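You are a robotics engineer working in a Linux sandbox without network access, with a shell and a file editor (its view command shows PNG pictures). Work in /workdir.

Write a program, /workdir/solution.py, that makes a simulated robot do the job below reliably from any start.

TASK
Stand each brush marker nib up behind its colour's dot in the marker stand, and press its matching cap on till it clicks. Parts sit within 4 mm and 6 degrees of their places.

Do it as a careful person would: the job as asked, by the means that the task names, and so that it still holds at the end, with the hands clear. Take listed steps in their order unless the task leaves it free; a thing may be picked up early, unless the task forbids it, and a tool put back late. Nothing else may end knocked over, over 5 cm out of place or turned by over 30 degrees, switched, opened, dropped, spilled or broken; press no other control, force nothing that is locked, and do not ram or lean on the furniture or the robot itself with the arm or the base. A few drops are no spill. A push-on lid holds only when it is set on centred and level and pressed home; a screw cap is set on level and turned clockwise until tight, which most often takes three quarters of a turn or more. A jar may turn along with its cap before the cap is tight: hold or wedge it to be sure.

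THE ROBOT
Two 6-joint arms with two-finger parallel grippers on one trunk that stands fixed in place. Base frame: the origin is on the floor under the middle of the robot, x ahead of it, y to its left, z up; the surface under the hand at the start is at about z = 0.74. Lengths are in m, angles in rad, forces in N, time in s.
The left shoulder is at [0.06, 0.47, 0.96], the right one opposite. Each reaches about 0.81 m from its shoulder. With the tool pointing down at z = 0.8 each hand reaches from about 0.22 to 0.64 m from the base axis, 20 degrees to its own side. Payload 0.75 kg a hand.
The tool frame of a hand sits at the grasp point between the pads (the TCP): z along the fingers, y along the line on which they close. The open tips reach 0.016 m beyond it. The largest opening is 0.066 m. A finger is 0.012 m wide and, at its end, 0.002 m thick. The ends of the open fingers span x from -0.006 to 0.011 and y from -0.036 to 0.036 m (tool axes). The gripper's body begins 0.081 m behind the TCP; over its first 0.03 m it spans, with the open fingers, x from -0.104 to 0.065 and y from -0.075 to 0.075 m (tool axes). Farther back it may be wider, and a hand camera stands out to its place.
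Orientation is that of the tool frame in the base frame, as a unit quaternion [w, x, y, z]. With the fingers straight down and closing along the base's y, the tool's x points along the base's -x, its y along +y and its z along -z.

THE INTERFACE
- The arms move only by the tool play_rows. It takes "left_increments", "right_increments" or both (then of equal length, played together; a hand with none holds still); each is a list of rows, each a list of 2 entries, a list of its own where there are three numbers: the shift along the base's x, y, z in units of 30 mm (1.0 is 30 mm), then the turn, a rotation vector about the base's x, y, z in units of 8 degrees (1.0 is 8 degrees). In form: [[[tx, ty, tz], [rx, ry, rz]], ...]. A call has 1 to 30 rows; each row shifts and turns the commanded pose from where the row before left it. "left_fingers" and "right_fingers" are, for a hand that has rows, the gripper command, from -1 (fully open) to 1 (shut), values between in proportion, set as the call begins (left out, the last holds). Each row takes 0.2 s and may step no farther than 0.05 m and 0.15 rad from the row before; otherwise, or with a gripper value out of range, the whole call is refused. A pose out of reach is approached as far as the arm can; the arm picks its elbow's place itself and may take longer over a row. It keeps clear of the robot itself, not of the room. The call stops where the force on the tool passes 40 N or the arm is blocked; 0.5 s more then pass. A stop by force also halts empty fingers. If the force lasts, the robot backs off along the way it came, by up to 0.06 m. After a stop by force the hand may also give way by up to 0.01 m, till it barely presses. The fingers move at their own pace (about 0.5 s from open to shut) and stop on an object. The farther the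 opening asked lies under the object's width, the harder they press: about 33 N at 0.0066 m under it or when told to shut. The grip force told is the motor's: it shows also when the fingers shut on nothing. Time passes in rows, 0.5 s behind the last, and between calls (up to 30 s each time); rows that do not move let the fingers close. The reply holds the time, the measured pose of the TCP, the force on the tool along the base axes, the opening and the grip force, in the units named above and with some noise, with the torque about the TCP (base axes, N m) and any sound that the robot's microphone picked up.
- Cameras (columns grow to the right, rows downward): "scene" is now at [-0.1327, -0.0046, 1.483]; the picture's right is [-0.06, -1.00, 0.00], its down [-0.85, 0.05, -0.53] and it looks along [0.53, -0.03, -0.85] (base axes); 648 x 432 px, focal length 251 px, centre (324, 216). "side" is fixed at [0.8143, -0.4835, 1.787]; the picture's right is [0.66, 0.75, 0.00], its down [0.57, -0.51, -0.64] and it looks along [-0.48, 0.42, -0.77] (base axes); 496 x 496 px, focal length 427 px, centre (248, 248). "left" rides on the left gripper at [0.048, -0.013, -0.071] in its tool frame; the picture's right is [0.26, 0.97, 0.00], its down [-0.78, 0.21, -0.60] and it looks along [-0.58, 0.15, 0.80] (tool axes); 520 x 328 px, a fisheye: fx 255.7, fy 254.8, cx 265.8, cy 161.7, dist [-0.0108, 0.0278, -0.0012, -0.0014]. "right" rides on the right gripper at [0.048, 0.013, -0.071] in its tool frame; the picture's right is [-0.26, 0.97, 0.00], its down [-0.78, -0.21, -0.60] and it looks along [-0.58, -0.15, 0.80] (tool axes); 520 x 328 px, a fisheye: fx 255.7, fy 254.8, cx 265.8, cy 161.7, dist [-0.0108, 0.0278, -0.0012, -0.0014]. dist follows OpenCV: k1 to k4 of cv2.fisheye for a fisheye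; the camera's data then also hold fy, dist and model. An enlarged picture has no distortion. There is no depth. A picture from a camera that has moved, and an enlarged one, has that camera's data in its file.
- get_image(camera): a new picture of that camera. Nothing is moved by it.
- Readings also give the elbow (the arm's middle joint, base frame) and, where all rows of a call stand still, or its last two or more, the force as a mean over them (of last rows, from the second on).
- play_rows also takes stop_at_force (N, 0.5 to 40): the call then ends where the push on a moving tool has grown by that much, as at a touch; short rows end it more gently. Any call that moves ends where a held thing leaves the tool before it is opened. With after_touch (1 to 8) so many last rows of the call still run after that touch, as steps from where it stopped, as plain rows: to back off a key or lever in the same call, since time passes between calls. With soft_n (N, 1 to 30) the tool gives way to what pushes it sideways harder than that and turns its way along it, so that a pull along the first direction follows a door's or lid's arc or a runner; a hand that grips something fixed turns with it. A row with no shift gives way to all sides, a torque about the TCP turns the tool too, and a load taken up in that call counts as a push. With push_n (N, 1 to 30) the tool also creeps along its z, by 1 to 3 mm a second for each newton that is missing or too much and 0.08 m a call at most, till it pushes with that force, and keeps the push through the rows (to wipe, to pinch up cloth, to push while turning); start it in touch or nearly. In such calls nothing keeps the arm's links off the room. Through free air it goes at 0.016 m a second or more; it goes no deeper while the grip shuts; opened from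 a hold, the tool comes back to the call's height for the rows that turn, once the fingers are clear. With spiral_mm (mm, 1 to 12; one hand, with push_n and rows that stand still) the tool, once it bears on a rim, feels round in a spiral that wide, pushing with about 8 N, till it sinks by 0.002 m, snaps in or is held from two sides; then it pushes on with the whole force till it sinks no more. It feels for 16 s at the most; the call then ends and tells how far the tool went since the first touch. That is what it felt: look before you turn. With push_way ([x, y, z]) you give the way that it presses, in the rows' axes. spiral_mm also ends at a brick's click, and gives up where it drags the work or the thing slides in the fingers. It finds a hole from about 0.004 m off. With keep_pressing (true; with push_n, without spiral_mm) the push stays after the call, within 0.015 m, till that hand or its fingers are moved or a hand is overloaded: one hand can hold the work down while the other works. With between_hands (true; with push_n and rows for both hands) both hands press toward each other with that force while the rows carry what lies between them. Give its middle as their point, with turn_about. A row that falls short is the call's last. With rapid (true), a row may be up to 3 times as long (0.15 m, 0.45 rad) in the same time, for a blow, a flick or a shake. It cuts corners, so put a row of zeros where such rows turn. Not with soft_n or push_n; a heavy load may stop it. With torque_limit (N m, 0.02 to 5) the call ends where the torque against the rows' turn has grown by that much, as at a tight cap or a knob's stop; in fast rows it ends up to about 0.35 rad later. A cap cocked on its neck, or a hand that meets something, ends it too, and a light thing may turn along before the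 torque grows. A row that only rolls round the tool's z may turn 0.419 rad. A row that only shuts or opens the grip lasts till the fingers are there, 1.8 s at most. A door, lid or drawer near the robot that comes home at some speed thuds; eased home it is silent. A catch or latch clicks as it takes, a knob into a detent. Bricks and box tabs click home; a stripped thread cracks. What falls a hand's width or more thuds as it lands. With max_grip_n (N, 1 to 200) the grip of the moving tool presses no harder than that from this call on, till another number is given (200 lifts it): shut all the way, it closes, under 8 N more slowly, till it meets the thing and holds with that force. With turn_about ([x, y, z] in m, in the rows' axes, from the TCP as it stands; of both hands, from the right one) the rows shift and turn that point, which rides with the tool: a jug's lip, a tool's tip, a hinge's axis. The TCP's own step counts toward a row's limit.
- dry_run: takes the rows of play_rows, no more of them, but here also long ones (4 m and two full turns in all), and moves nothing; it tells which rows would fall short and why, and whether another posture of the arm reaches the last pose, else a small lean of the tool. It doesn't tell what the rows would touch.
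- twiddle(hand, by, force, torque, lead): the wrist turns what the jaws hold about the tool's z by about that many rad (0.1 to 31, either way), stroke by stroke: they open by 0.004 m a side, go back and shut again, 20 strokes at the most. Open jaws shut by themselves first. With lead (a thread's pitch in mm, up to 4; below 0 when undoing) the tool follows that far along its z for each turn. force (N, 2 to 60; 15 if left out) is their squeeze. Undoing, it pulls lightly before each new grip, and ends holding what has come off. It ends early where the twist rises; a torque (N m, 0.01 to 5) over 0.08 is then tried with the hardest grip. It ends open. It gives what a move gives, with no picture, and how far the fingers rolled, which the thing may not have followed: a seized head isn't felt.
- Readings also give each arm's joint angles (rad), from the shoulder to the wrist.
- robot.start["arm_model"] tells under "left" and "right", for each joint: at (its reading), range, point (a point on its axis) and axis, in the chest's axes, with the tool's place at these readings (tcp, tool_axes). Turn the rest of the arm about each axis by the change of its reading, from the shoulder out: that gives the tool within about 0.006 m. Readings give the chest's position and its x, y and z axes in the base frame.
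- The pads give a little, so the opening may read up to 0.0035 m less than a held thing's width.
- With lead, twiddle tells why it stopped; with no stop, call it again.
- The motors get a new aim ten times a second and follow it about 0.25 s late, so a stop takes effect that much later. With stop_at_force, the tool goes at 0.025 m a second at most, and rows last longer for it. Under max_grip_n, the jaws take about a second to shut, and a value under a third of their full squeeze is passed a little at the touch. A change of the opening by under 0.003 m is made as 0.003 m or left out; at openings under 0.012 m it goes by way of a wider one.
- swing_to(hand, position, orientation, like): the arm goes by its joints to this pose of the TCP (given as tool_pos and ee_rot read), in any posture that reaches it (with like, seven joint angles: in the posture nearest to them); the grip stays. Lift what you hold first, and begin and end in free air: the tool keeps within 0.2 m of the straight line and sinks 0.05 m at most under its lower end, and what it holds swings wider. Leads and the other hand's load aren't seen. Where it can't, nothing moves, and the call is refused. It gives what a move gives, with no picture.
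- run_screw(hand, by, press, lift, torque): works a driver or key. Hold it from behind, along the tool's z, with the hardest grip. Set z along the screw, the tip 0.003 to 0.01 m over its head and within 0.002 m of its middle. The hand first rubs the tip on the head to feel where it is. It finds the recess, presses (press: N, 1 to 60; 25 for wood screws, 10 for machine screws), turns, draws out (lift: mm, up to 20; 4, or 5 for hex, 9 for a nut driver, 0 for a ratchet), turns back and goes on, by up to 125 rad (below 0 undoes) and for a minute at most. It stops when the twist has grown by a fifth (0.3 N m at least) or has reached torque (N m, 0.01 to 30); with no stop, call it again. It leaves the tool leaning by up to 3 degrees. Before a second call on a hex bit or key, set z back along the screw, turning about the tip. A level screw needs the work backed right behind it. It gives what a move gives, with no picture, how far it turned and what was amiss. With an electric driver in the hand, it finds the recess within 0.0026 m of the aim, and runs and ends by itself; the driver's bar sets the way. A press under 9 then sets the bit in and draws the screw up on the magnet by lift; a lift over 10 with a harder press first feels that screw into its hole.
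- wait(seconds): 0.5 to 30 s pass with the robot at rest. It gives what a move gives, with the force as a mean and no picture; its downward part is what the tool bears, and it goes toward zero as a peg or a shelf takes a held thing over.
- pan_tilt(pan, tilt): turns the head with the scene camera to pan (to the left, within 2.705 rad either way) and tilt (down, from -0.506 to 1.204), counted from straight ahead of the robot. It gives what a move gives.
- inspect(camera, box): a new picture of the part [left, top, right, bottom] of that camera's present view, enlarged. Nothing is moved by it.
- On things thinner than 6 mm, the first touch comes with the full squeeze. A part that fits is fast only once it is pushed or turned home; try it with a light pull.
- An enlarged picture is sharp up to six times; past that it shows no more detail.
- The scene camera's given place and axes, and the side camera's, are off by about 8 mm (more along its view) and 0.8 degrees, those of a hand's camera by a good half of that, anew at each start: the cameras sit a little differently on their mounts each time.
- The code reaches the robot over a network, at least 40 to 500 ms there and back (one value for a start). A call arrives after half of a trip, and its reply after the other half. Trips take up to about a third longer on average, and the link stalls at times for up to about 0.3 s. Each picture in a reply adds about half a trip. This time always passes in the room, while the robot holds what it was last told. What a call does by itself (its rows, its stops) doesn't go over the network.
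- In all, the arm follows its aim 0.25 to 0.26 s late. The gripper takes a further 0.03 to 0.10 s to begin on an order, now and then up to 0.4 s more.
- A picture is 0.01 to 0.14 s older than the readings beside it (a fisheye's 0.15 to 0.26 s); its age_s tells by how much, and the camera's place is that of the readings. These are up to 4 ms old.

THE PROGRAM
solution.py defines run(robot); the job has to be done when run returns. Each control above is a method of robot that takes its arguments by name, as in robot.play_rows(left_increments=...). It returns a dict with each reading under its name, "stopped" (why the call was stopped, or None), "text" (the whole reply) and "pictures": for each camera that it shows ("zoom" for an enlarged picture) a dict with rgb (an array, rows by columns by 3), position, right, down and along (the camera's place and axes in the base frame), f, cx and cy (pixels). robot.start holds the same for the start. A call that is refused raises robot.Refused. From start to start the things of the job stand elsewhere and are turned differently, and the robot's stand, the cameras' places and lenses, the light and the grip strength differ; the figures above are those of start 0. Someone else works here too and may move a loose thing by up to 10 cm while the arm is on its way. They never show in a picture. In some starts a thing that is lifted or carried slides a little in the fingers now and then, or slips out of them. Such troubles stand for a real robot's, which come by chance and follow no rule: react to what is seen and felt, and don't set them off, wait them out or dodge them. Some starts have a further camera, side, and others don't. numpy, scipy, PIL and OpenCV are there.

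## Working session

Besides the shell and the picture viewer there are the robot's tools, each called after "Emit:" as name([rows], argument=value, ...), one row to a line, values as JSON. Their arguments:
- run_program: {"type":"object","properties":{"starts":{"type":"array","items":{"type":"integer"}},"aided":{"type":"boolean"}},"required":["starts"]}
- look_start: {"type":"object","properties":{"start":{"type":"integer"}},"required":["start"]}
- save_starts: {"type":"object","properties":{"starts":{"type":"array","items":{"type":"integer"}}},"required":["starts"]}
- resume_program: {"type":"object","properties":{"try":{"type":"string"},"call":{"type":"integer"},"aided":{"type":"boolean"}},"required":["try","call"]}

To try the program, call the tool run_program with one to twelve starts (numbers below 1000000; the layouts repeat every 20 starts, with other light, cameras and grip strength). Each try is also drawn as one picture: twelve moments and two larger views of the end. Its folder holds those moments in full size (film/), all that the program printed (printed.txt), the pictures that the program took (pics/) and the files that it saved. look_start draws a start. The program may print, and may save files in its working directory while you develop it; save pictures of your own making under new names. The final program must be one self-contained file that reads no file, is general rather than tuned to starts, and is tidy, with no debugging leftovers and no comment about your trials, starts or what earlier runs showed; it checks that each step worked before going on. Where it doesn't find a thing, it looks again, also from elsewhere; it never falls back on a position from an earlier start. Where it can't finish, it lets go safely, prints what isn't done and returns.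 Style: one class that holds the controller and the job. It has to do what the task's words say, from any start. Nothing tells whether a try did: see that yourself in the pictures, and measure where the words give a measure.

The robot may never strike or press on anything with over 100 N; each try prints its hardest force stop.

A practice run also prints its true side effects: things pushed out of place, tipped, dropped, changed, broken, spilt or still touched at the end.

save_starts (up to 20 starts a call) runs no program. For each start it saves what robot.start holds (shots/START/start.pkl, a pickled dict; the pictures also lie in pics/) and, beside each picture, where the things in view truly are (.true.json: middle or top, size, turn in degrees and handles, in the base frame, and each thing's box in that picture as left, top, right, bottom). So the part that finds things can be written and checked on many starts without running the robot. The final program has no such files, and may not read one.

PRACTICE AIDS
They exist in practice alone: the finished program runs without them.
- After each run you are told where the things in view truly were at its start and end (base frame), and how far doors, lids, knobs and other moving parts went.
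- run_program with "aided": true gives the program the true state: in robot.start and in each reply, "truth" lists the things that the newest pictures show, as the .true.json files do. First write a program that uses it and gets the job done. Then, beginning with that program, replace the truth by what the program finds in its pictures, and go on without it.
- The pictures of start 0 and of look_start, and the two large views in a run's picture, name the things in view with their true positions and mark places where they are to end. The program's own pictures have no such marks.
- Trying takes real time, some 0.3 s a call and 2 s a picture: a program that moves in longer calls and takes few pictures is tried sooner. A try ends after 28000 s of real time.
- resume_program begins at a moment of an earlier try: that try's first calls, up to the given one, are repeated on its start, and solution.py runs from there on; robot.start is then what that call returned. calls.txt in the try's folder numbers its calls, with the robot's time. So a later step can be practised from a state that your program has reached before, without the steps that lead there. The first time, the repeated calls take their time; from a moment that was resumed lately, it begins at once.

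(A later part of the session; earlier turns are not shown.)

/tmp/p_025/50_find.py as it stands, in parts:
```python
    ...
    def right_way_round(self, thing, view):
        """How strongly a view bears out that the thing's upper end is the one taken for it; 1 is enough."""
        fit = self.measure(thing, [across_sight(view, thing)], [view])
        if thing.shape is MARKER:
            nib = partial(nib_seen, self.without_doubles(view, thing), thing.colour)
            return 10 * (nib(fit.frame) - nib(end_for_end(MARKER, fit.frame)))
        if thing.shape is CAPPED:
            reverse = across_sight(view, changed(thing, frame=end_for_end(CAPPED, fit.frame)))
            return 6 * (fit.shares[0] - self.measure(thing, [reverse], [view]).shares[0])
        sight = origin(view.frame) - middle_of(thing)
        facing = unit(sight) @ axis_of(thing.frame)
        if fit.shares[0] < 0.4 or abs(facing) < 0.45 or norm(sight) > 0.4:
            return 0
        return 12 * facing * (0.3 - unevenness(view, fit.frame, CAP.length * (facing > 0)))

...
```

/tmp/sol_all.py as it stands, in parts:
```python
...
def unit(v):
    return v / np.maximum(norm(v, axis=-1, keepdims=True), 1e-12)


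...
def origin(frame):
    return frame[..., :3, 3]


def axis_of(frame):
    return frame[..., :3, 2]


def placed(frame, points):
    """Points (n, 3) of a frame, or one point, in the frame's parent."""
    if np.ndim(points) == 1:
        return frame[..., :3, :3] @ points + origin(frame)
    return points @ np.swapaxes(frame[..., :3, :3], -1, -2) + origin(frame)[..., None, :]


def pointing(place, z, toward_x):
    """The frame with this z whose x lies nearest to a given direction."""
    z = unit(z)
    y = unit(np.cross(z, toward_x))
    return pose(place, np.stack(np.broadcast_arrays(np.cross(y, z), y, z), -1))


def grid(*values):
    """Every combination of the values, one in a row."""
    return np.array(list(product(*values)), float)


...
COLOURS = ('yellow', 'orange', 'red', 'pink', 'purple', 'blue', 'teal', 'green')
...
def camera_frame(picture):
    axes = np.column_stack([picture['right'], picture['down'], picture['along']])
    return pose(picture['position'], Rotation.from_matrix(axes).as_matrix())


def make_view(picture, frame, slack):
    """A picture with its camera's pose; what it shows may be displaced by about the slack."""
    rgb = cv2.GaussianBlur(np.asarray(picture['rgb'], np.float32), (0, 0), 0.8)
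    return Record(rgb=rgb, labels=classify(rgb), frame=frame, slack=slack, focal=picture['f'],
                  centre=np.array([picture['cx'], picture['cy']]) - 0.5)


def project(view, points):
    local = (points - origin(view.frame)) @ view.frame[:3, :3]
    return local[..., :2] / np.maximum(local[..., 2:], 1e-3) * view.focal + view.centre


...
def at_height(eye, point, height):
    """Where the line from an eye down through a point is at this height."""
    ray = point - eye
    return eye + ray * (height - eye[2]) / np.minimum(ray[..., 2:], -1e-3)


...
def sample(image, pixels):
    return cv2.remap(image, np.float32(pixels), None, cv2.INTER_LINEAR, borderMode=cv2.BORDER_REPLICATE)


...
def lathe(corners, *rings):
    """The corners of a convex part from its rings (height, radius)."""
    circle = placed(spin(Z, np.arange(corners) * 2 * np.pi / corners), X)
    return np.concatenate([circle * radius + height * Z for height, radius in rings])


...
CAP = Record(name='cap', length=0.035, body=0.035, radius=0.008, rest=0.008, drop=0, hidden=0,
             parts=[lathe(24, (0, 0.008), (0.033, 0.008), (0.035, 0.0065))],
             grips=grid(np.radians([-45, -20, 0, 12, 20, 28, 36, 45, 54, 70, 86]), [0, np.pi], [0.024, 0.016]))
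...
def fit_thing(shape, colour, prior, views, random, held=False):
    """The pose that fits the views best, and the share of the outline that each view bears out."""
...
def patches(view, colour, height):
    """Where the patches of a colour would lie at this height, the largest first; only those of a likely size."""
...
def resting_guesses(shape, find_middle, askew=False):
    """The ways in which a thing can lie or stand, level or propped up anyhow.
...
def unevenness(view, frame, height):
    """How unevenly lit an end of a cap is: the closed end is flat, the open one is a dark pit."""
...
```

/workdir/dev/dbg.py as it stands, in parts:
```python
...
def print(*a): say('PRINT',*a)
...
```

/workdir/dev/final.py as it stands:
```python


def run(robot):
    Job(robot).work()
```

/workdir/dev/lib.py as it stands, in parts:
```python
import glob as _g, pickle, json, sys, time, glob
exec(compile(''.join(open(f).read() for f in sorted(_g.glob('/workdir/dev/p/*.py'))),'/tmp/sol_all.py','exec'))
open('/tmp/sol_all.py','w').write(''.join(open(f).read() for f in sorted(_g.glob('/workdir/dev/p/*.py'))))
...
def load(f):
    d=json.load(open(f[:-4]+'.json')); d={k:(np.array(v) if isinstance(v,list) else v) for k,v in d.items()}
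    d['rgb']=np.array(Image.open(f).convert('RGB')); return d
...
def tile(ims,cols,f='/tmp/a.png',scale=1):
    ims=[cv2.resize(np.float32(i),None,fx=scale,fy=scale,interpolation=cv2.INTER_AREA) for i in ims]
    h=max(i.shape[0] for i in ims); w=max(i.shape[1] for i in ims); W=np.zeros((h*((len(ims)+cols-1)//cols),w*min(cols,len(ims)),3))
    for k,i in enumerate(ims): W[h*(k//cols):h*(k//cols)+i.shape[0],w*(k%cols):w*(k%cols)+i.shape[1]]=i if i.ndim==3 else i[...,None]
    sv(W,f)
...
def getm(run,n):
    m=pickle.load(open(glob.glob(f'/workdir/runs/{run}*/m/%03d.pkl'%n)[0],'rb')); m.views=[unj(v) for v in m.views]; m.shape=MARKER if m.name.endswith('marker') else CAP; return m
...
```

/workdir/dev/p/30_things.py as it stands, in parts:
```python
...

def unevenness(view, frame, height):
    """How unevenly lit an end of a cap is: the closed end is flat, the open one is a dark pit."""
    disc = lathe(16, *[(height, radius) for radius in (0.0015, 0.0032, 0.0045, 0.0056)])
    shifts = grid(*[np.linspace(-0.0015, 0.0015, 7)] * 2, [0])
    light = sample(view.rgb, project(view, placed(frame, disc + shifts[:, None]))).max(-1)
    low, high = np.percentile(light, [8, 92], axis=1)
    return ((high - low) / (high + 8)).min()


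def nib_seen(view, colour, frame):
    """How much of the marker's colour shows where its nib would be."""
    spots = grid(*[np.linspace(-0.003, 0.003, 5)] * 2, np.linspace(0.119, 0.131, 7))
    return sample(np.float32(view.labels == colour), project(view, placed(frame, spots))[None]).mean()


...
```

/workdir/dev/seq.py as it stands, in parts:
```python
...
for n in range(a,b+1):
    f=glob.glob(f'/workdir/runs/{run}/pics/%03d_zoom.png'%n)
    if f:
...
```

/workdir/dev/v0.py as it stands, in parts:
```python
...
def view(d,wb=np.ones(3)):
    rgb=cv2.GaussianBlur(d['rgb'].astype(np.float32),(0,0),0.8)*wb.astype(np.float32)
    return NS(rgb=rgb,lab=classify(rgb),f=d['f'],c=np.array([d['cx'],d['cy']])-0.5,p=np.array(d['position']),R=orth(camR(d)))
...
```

```bash
cd /workdir && cat > dev/seq2.py <<'E'
import sys; sys.path.insert(0,'/workdir/dev')
from lib import *
ims=[]
for a in sys.argv[2:]:
    if '_' in a: run=a; continue
    im=np.array(Image.open(f'/workdir/runs/{run}/pics/%03d_zoom.png'%int(a)).convert('RGB')); h,w=im.shape[:2]; s=min(h,w); im=cv2.resize(im[(h-s)//2:(h+s)//2,(w-s)//2:(w+s)//2],(270,270),interpolation=cv2.INTER_AREA)
    cv2.putText(im,run[-3:]+':'+a,(2,16),0,.55,(255,0,0),2); ims.append(im)
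tile(ims,int(sys.argv[1]))
E
python3 dev/seq2.py 6 027_start212 816 827 828 829 832 834 027_start219 462 463 464 470 471 472 027_start222 236 237 238 244 245 246; cp /tmp/a.png /tmp/b.png
```

```text
(no output)
```

View /tmp/b.png

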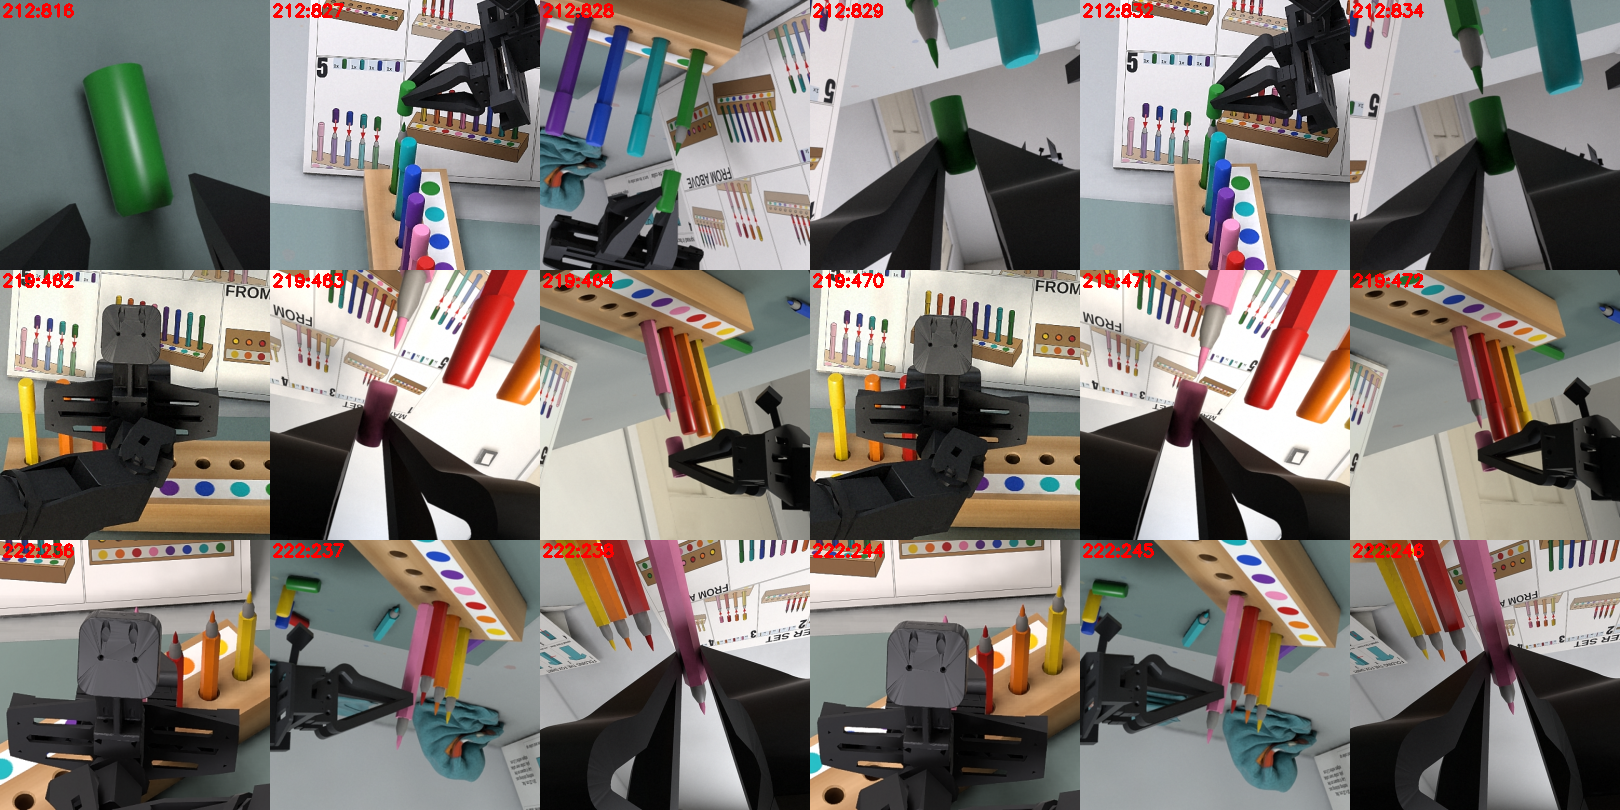

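```bash
cd /workdir && python3 dev/seq2.py 6 027_start222 287 288 289 306 307 308 027_start219 496 502 503 534 027_start212 833 851; cp /tmp/a.png /tmp/b.png
```

```text
(no output)
```

View /tmp/b.png

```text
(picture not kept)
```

```bash
cd /workdir && python3 dev/seq2.py 5 027_start219 439 441 443 445 447 450 573 027_start212 789 790 791; cp /tmp/a.png /tmp/b.png
```

```text
(no output)
```

View /tmp/b.png

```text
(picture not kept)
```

```bash
cd /workdir && cat > /tmp/t6.py <<'E'
import os; os.environ['OMP_NUM_THREADS']=os.environ['OPENBLAS_NUM_THREADS']='1'
import sys; sys.path.insert(0,'/workdir/dev')
from lib import *
cv2.setNumThreads(1)
from multiprocessing import Pool
G=np.stack([*np.meshgrid(*[np.linspace(-.012,.012,49)]*2),np.zeros((49,49))],-1)
def rec(v,fit,colour,tag):
    f=fit.frame; sight=origin(v.frame)-placed(f,CAP.length/2*Z); facing=unit(sight)@axis_of(f)
    if fit.shares[0]<.4 or abs(facing)<.45 or norm(sight)>.4: return None
    h=CAP.length*(facing>0); end=pointing(placed(f,h*Z),axis_of(f)*np.sign(facing),sight)
    return Record(tag=tag,colour=colour,facing=abs(facing),u=unevenness(v,f,h),patch=sample(v.rgb,project(v,placed(end,G.reshape(-1,3))).reshape(49,49,2)),up=abs(f[2,2])>.7)
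def job(a):
    m=getm(*a); return rec(m.views[0],m.fit,m.colour,a)
A=[]
for f in sorted(glob.glob('/workdir/runs/02[0-6]_*/log.txt')):
    A+=[(f.split('/')[3]+'/../'+f.split('/')[3],int(n)) for n in re.findall(r' m(\d+) right_way_round \w+ cap',open(f).read())]
with Pool() as P: R=[r for r in P.map(job,A,8) if r]
for n in (441,443,445,447,573):
    p=load('/workdir/runs/027_start219/pics/%d_zoom.png'%n); v=make_view(p,camera_frame(p),0); rng=np.random.default_rng(0); pl=patches(v,3,.748)[0]
    fit=max((fit_thing(CAP,3,g,[v],rng) for dz in(-.01,0,.01) for g in resting_guesses(CAP,lambda r:at_height(origin(v.frame),pl,.748+r+dz),True)),key=merit)
    r=rec(v,fit,3,('219',n)); print(n,fit.shares,r and (r.facing,r.u)); R+=[r]*bool(r)
pickle.dump(R,open('/tmp/ends.pkl','wb')); print(len(R))
for c in range(8): print(COLOURS[c],np.histogram([r.u for r in R if r.colour==c],[0,.05,.1,.15,.2,.25,.3,.35,.4,.5,.6,1])[0])
S=sorted([r for r in R if .1<r.u<.5],key=lambda r:r.u); ims=[]
for r in S[:72]:
    im=cv2.resize(np.uint8(r.patch.clip(0,255)),(98,98)); cv2.putText(im,'%.2f'%r.u,(1,11),0,.4,(255,255,255)); ims.append(im)
tile(ims,12,'/tmp/b.png'); print(len(S))
E
python3 /tmp/t6.py
```

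```text
441 [0.9492] (np.float64(0.6784704896827487), np.float64(0.3040073511548696))
443 [0.9661] (np.float64(0.6767544121174415), np.float64(0.2679829655869436))
445 [0.9831] (np.float64(0.6775908614855699), np.float64(0.2951698261262275))
447 [1.] (np.float64(0.6876645810617387), np.float64(0.2506316930105798))
573 [0.9831] (np.float64(0.684274803551038), np.float64(0.07570013488589505))
392
yellow [27  6  1  2  2  4  0  0  6  5  0]
orange [ 6 18  3  1  0  1  0  0  1  5  3]
red [20  5  2  4  0  0  0  0  1  8  2]
pink [10 13  3  3 13  9  1  0  0  0  7]
purple [ 9 20  4  1  2  0  0  2  0  1  5]
blue [26  5  2  0  0  0  0  0  4 10  3]
teal [ 9 26  1  0  0  0  0  0  0  2  8]
green [27  3  2  4  1  0  0  0  0  6 17]
80
```

View /tmp/b.png

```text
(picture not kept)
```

```bash
cd /workdir && cat > /tmp/t7.py <<'E'
import sys; sys.path.insert(0,'/workdir/dev')
from lib import *
R=pickle.load(open('/tmp/ends.pkl','rb'))
S=sorted([r for r in R if .1<r.u<.5],key=lambda r:r.u); junk=[S[45].tag,S[53].tag]; print(junk)
R=[r for r in R if r.tag not in junk]
op=np.array([r.u>.4 or r.tag in(('219',441),('219',443),('219',445)) for r in R]); print(op.sum(),(~op).sum())
def score(r,radii,ch,sh,off):
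    disc=lathe(16,*[(0,x) for x in radii]); shifts=grid(*[np.linspace(-sh,sh,7)]*2,[0])
    rgb=sample(r.patch,(disc+shifts[:,None])[...,:2]/.0005+24)
    light=np.log((rgb.max(-1) if ch=='max' else rgb.mean(-1))+off)
    B=np.c_[disc[:,:2],np.ones(len(disc))]
    return (light-light@B@np.linalg.pinv(B)).std(1).min()
for radii in ((.0015,.0032,.0045,.0056),(.002,.0035,.005,.006),(.002,.004,.0052,.0064)):
  for ch in ('max','mean'):
    for sh in (.001,.0015):
      for off in (8,25,60):
        s=np.array([score(r,radii,ch,sh,off) for r in R])
        print(radii[-1],ch,sh,off,'closed',np.percentile(s[~op],[50,95,99,100]).round(3),'open',np.percentile(s[op],[0,3,10,50]).round(3),'ratio %.2f'%(s[op].min()/s[~op].max()))
E
python3 /tmp/t7.py | sort -k1,1 -s | awk 'NR<=40'
```

```text
0.0056 max 0.001 8 closed [0.008 0.025 0.057 0.093] open [0.09  0.11  0.124 0.175] ratio 0.97
0.0056 max 0.001 25 closed [0.007 0.02  0.047 0.08 ] open [0.075 0.079 0.092 0.117] ratio 0.93
0.0056 max 0.001 60 closed [0.006 0.013 0.034 0.063] open [0.043 0.053 0.056 0.077] ratio 0.68
0.0056 max 0.0015 8 closed [0.008 0.025 0.034 0.043] open [0.075 0.106 0.124 0.165] ratio 1.73
0.0056 max 0.0015 25 closed [0.007 0.02  0.027 0.035] open [0.063 0.079 0.091 0.115] ratio 1.77
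0.0056 max 0.0015 60 closed [0.006 0.013 0.019 0.026] open [0.043 0.05  0.054 0.075] ratio 1.67
0.0056 mean 0.001 8 closed [0.009 0.029 0.051 0.097] open [0.093 0.107 0.117 0.16 ] ratio 0.95
0.0056 mean 0.001 25 closed [0.007 0.02  0.039 0.076] open [0.048 0.058 0.067 0.105] ratio 0.63
0.0056 mean 0.001 60 closed [0.005 0.012 0.026 0.053] open [0.023 0.029 0.034 0.068] ratio 0.44
0.0056 mean 0.0015 8 closed [0.009 0.027 0.042 0.049] open [0.081 0.106 0.116 0.158] ratio 1.65
0.0056 mean 0.0015 25 closed [0.007 0.018 0.025 0.033] open [0.049 0.058 0.064 0.103] ratio 1.47
0.0056 mean 0.0015 60 closed [0.006 0.012 0.014 0.022] open [0.024 0.029 0.033 0.067] ratio 1.08
0.006 max 0.001 8 closed [0.014 0.046 0.118 0.147] open [0.109 0.126 0.151 0.207] ratio 0.74
0.006 max 0.001 25 closed [0.012 0.033 0.1   0.12 ] open [0.091 0.099 0.111 0.139] ratio 0.76
0.006 max 0.001 60 closed [0.01  0.022 0.076 0.088] open [0.055 0.063 0.068 0.091] ratio 0.63
0.006 max 0.0015 8 closed [0.015 0.036 0.053 0.086] open [0.105 0.127 0.153 0.201] ratio 1.22
0.006 max 0.0015 25 closed [0.013 0.028 0.038 0.074] open [0.087 0.098 0.109 0.135] ratio 1.18
0.006 max 0.0015 60 closed [0.01  0.018 0.027 0.058] open [0.056 0.063 0.066 0.09 ] ratio 0.98
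0.006 mean 0.001 8 closed [0.011 0.047 0.11  0.151] open [0.111 0.131 0.149 0.187] ratio 0.74
0.006 mean 0.001 25 closed [0.009 0.031 0.087 0.117] open [0.064 0.074 0.084 0.12 ] ratio 0.55
0.006 mean 0.001 60 closed [0.007 0.017 0.061 0.081] open [0.031 0.037 0.043 0.073] ratio 0.39
0.006 mean 0.0015 8 closed [0.012 0.037 0.051 0.087] open [0.112 0.128 0.14  0.18 ] ratio 1.29
0.006 mean 0.0015 25 closed [0.01  0.025 0.036 0.068] open [0.065 0.073 0.08  0.115] ratio 0.96
0.006 mean 0.0015 60 closed [0.008 0.015 0.024 0.046] open [0.032 0.037 0.042 0.072] ratio 0.69
0.0064 max 0.001 8 closed [0.042 0.095 0.147 0.17 ] open [0.127 0.146 0.184 0.235] ratio 0.75
0.0064 max 0.001 25 closed [0.038 0.077 0.125 0.139] open [0.106 0.116 0.13  0.165] ratio 0.76
0.0064 max 0.001 60 closed [0.03  0.056 0.098 0.103] open [0.07  0.074 0.08  0.108] ratio 0.68
0.0064 max 0.0015 8 closed [0.042 0.092 0.112 0.141] open [0.127 0.148 0.179 0.234] ratio 0.90
0.0064 max 0.0015 25 closed [0.038 0.069 0.092 0.115] open [0.106 0.114 0.126 0.162] ratio 0.92
0.0064 max 0.0015 60 closed [0.03  0.054 0.069 0.085] open [0.07  0.072 0.079 0.105] ratio 0.83
0.0064 mean 0.001 8 closed [0.034 0.101 0.148 0.188] open [0.118 0.149 0.175 0.218] ratio 0.63
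0.0064 mean 0.001 25 closed [0.029 0.072 0.118 0.138] open [0.087 0.092 0.104 0.141] ratio 0.63
0.0064 mean 0.001 60 closed [0.022 0.05  0.081 0.097] open [0.043 0.047 0.056 0.085] ratio 0.44
0.0064 mean 0.0015 8 closed [0.035 0.091 0.113 0.146] open [0.116 0.141 0.165 0.206] ratio 0.79
0.0064 mean 0.0015 25 closed [0.03  0.063 0.083 0.112] open [0.082 0.087 0.096 0.132] ratio 0.73
0.0064 mean 0.0015 60 closed [0.023 0.047 0.058 0.076] open [0.041 0.043 0.052 0.081] ratio 0.54
97 293
[('024_start46/../024_start46', 383), ('022_start29/../022_start29', 73)]
```

```bash
cd /workdir && python3 - <<'E'
p='dev/p/30_things.py'; s=open(p).read()
a=s.index("def unevenness("); b=s.index("def nib_seen(")
s=s[:a]+'''def unevenness(view, frame, height):
    """How far an end of a cap is from being smoothly shaded: the closed end is flat, the open one is a pit."""
    disc = lathe(16, *[(height, radius) for radius in (0.0015, 0.0032, 0.0045, 0.0056)])
    shifts = grid(*[np.linspace(-0.0015, 0.0015, 7)] * 2, [0])
    light = np.log(sample(view.rgb, project(view, placed(frame, disc + shifts[:, None]))).max(-1) + 12)
    ramps = disc * [1, 1, 0] + Z
    return (light - light @ ramps @ np.linalg.pinv(ramps)).std(1).min()


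'''+s[b:]
open(p,'w').write(s)
p='dev/p/50_find.py'; s=open(p).read()
assert s.count("12 * facing * (0.3 - unevenness")==1
open(p,'w').write(s.replace("12 * facing * (0.3 - unevenness","50 * facing * (0.055 - unevenness"))
E
cp /tmp/ends.pkl /tmp/ends_old.pkl; sed -i '/^for c in range(8)/,$d' /tmp/t6.py; python3 /tmp/t6.py && python3 - <<'E'
import sys; sys.path.insert(0,'/workdir/dev')
from lib import *
O,N=[pickle.load(open(f,'rb')) for f in('/tmp/ends_old.pkl','/tmp/ends.pkl')]
keep=[i for i,r in enumerate(O) if (r.tag[0][:11],r.tag[1]) not in(('024_start46',383),('022_start29',73))]
op=np.array([O[i].u>.4 or O[i].tag in(('219',441),('219',443),('219',445)) for i in keep])
for name,e in(('old',[12*O[i].facing*(.3-O[i].u) for i in keep]),('new',[50*N[i].facing*(.055-N[i].u) for i in keep])):
    e=np.array(e)*np.where(op,-1,1); print(name,'wrong',(e<0).sum(),'undecided',(e<1).sum(),'least',e.min().round(2),'of',len(e))
E
dev/mk.sh dev/final.py; awk 'length>119' solution.py | wc -l; md5sum solution.py
```

```text
441 [0.9492] (np.float64(0.6784704896827487), np.float64(0.11059844927107264))
443 [0.9661] (np.float64(0.6767544121174415), np.float64(0.07232484310705865))
445 [0.9831] (np.float64(0.6775908614855699), np.float64(0.07402758583742089))
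447 [1.] (np.float64(0.6876645810617387), np.float64(0.009197985781682747))
573 [0.9831] (np.float64(0.684274803551038), np.float64(0.01517808886777043))
392
old wrong 4 undecided 33 least -0.48 of 390
new wrong 0 undecided 12 least 0.54 of 390
1624 solution.py
0
29d64897d549705831ed7431472618a8  solution.py
```

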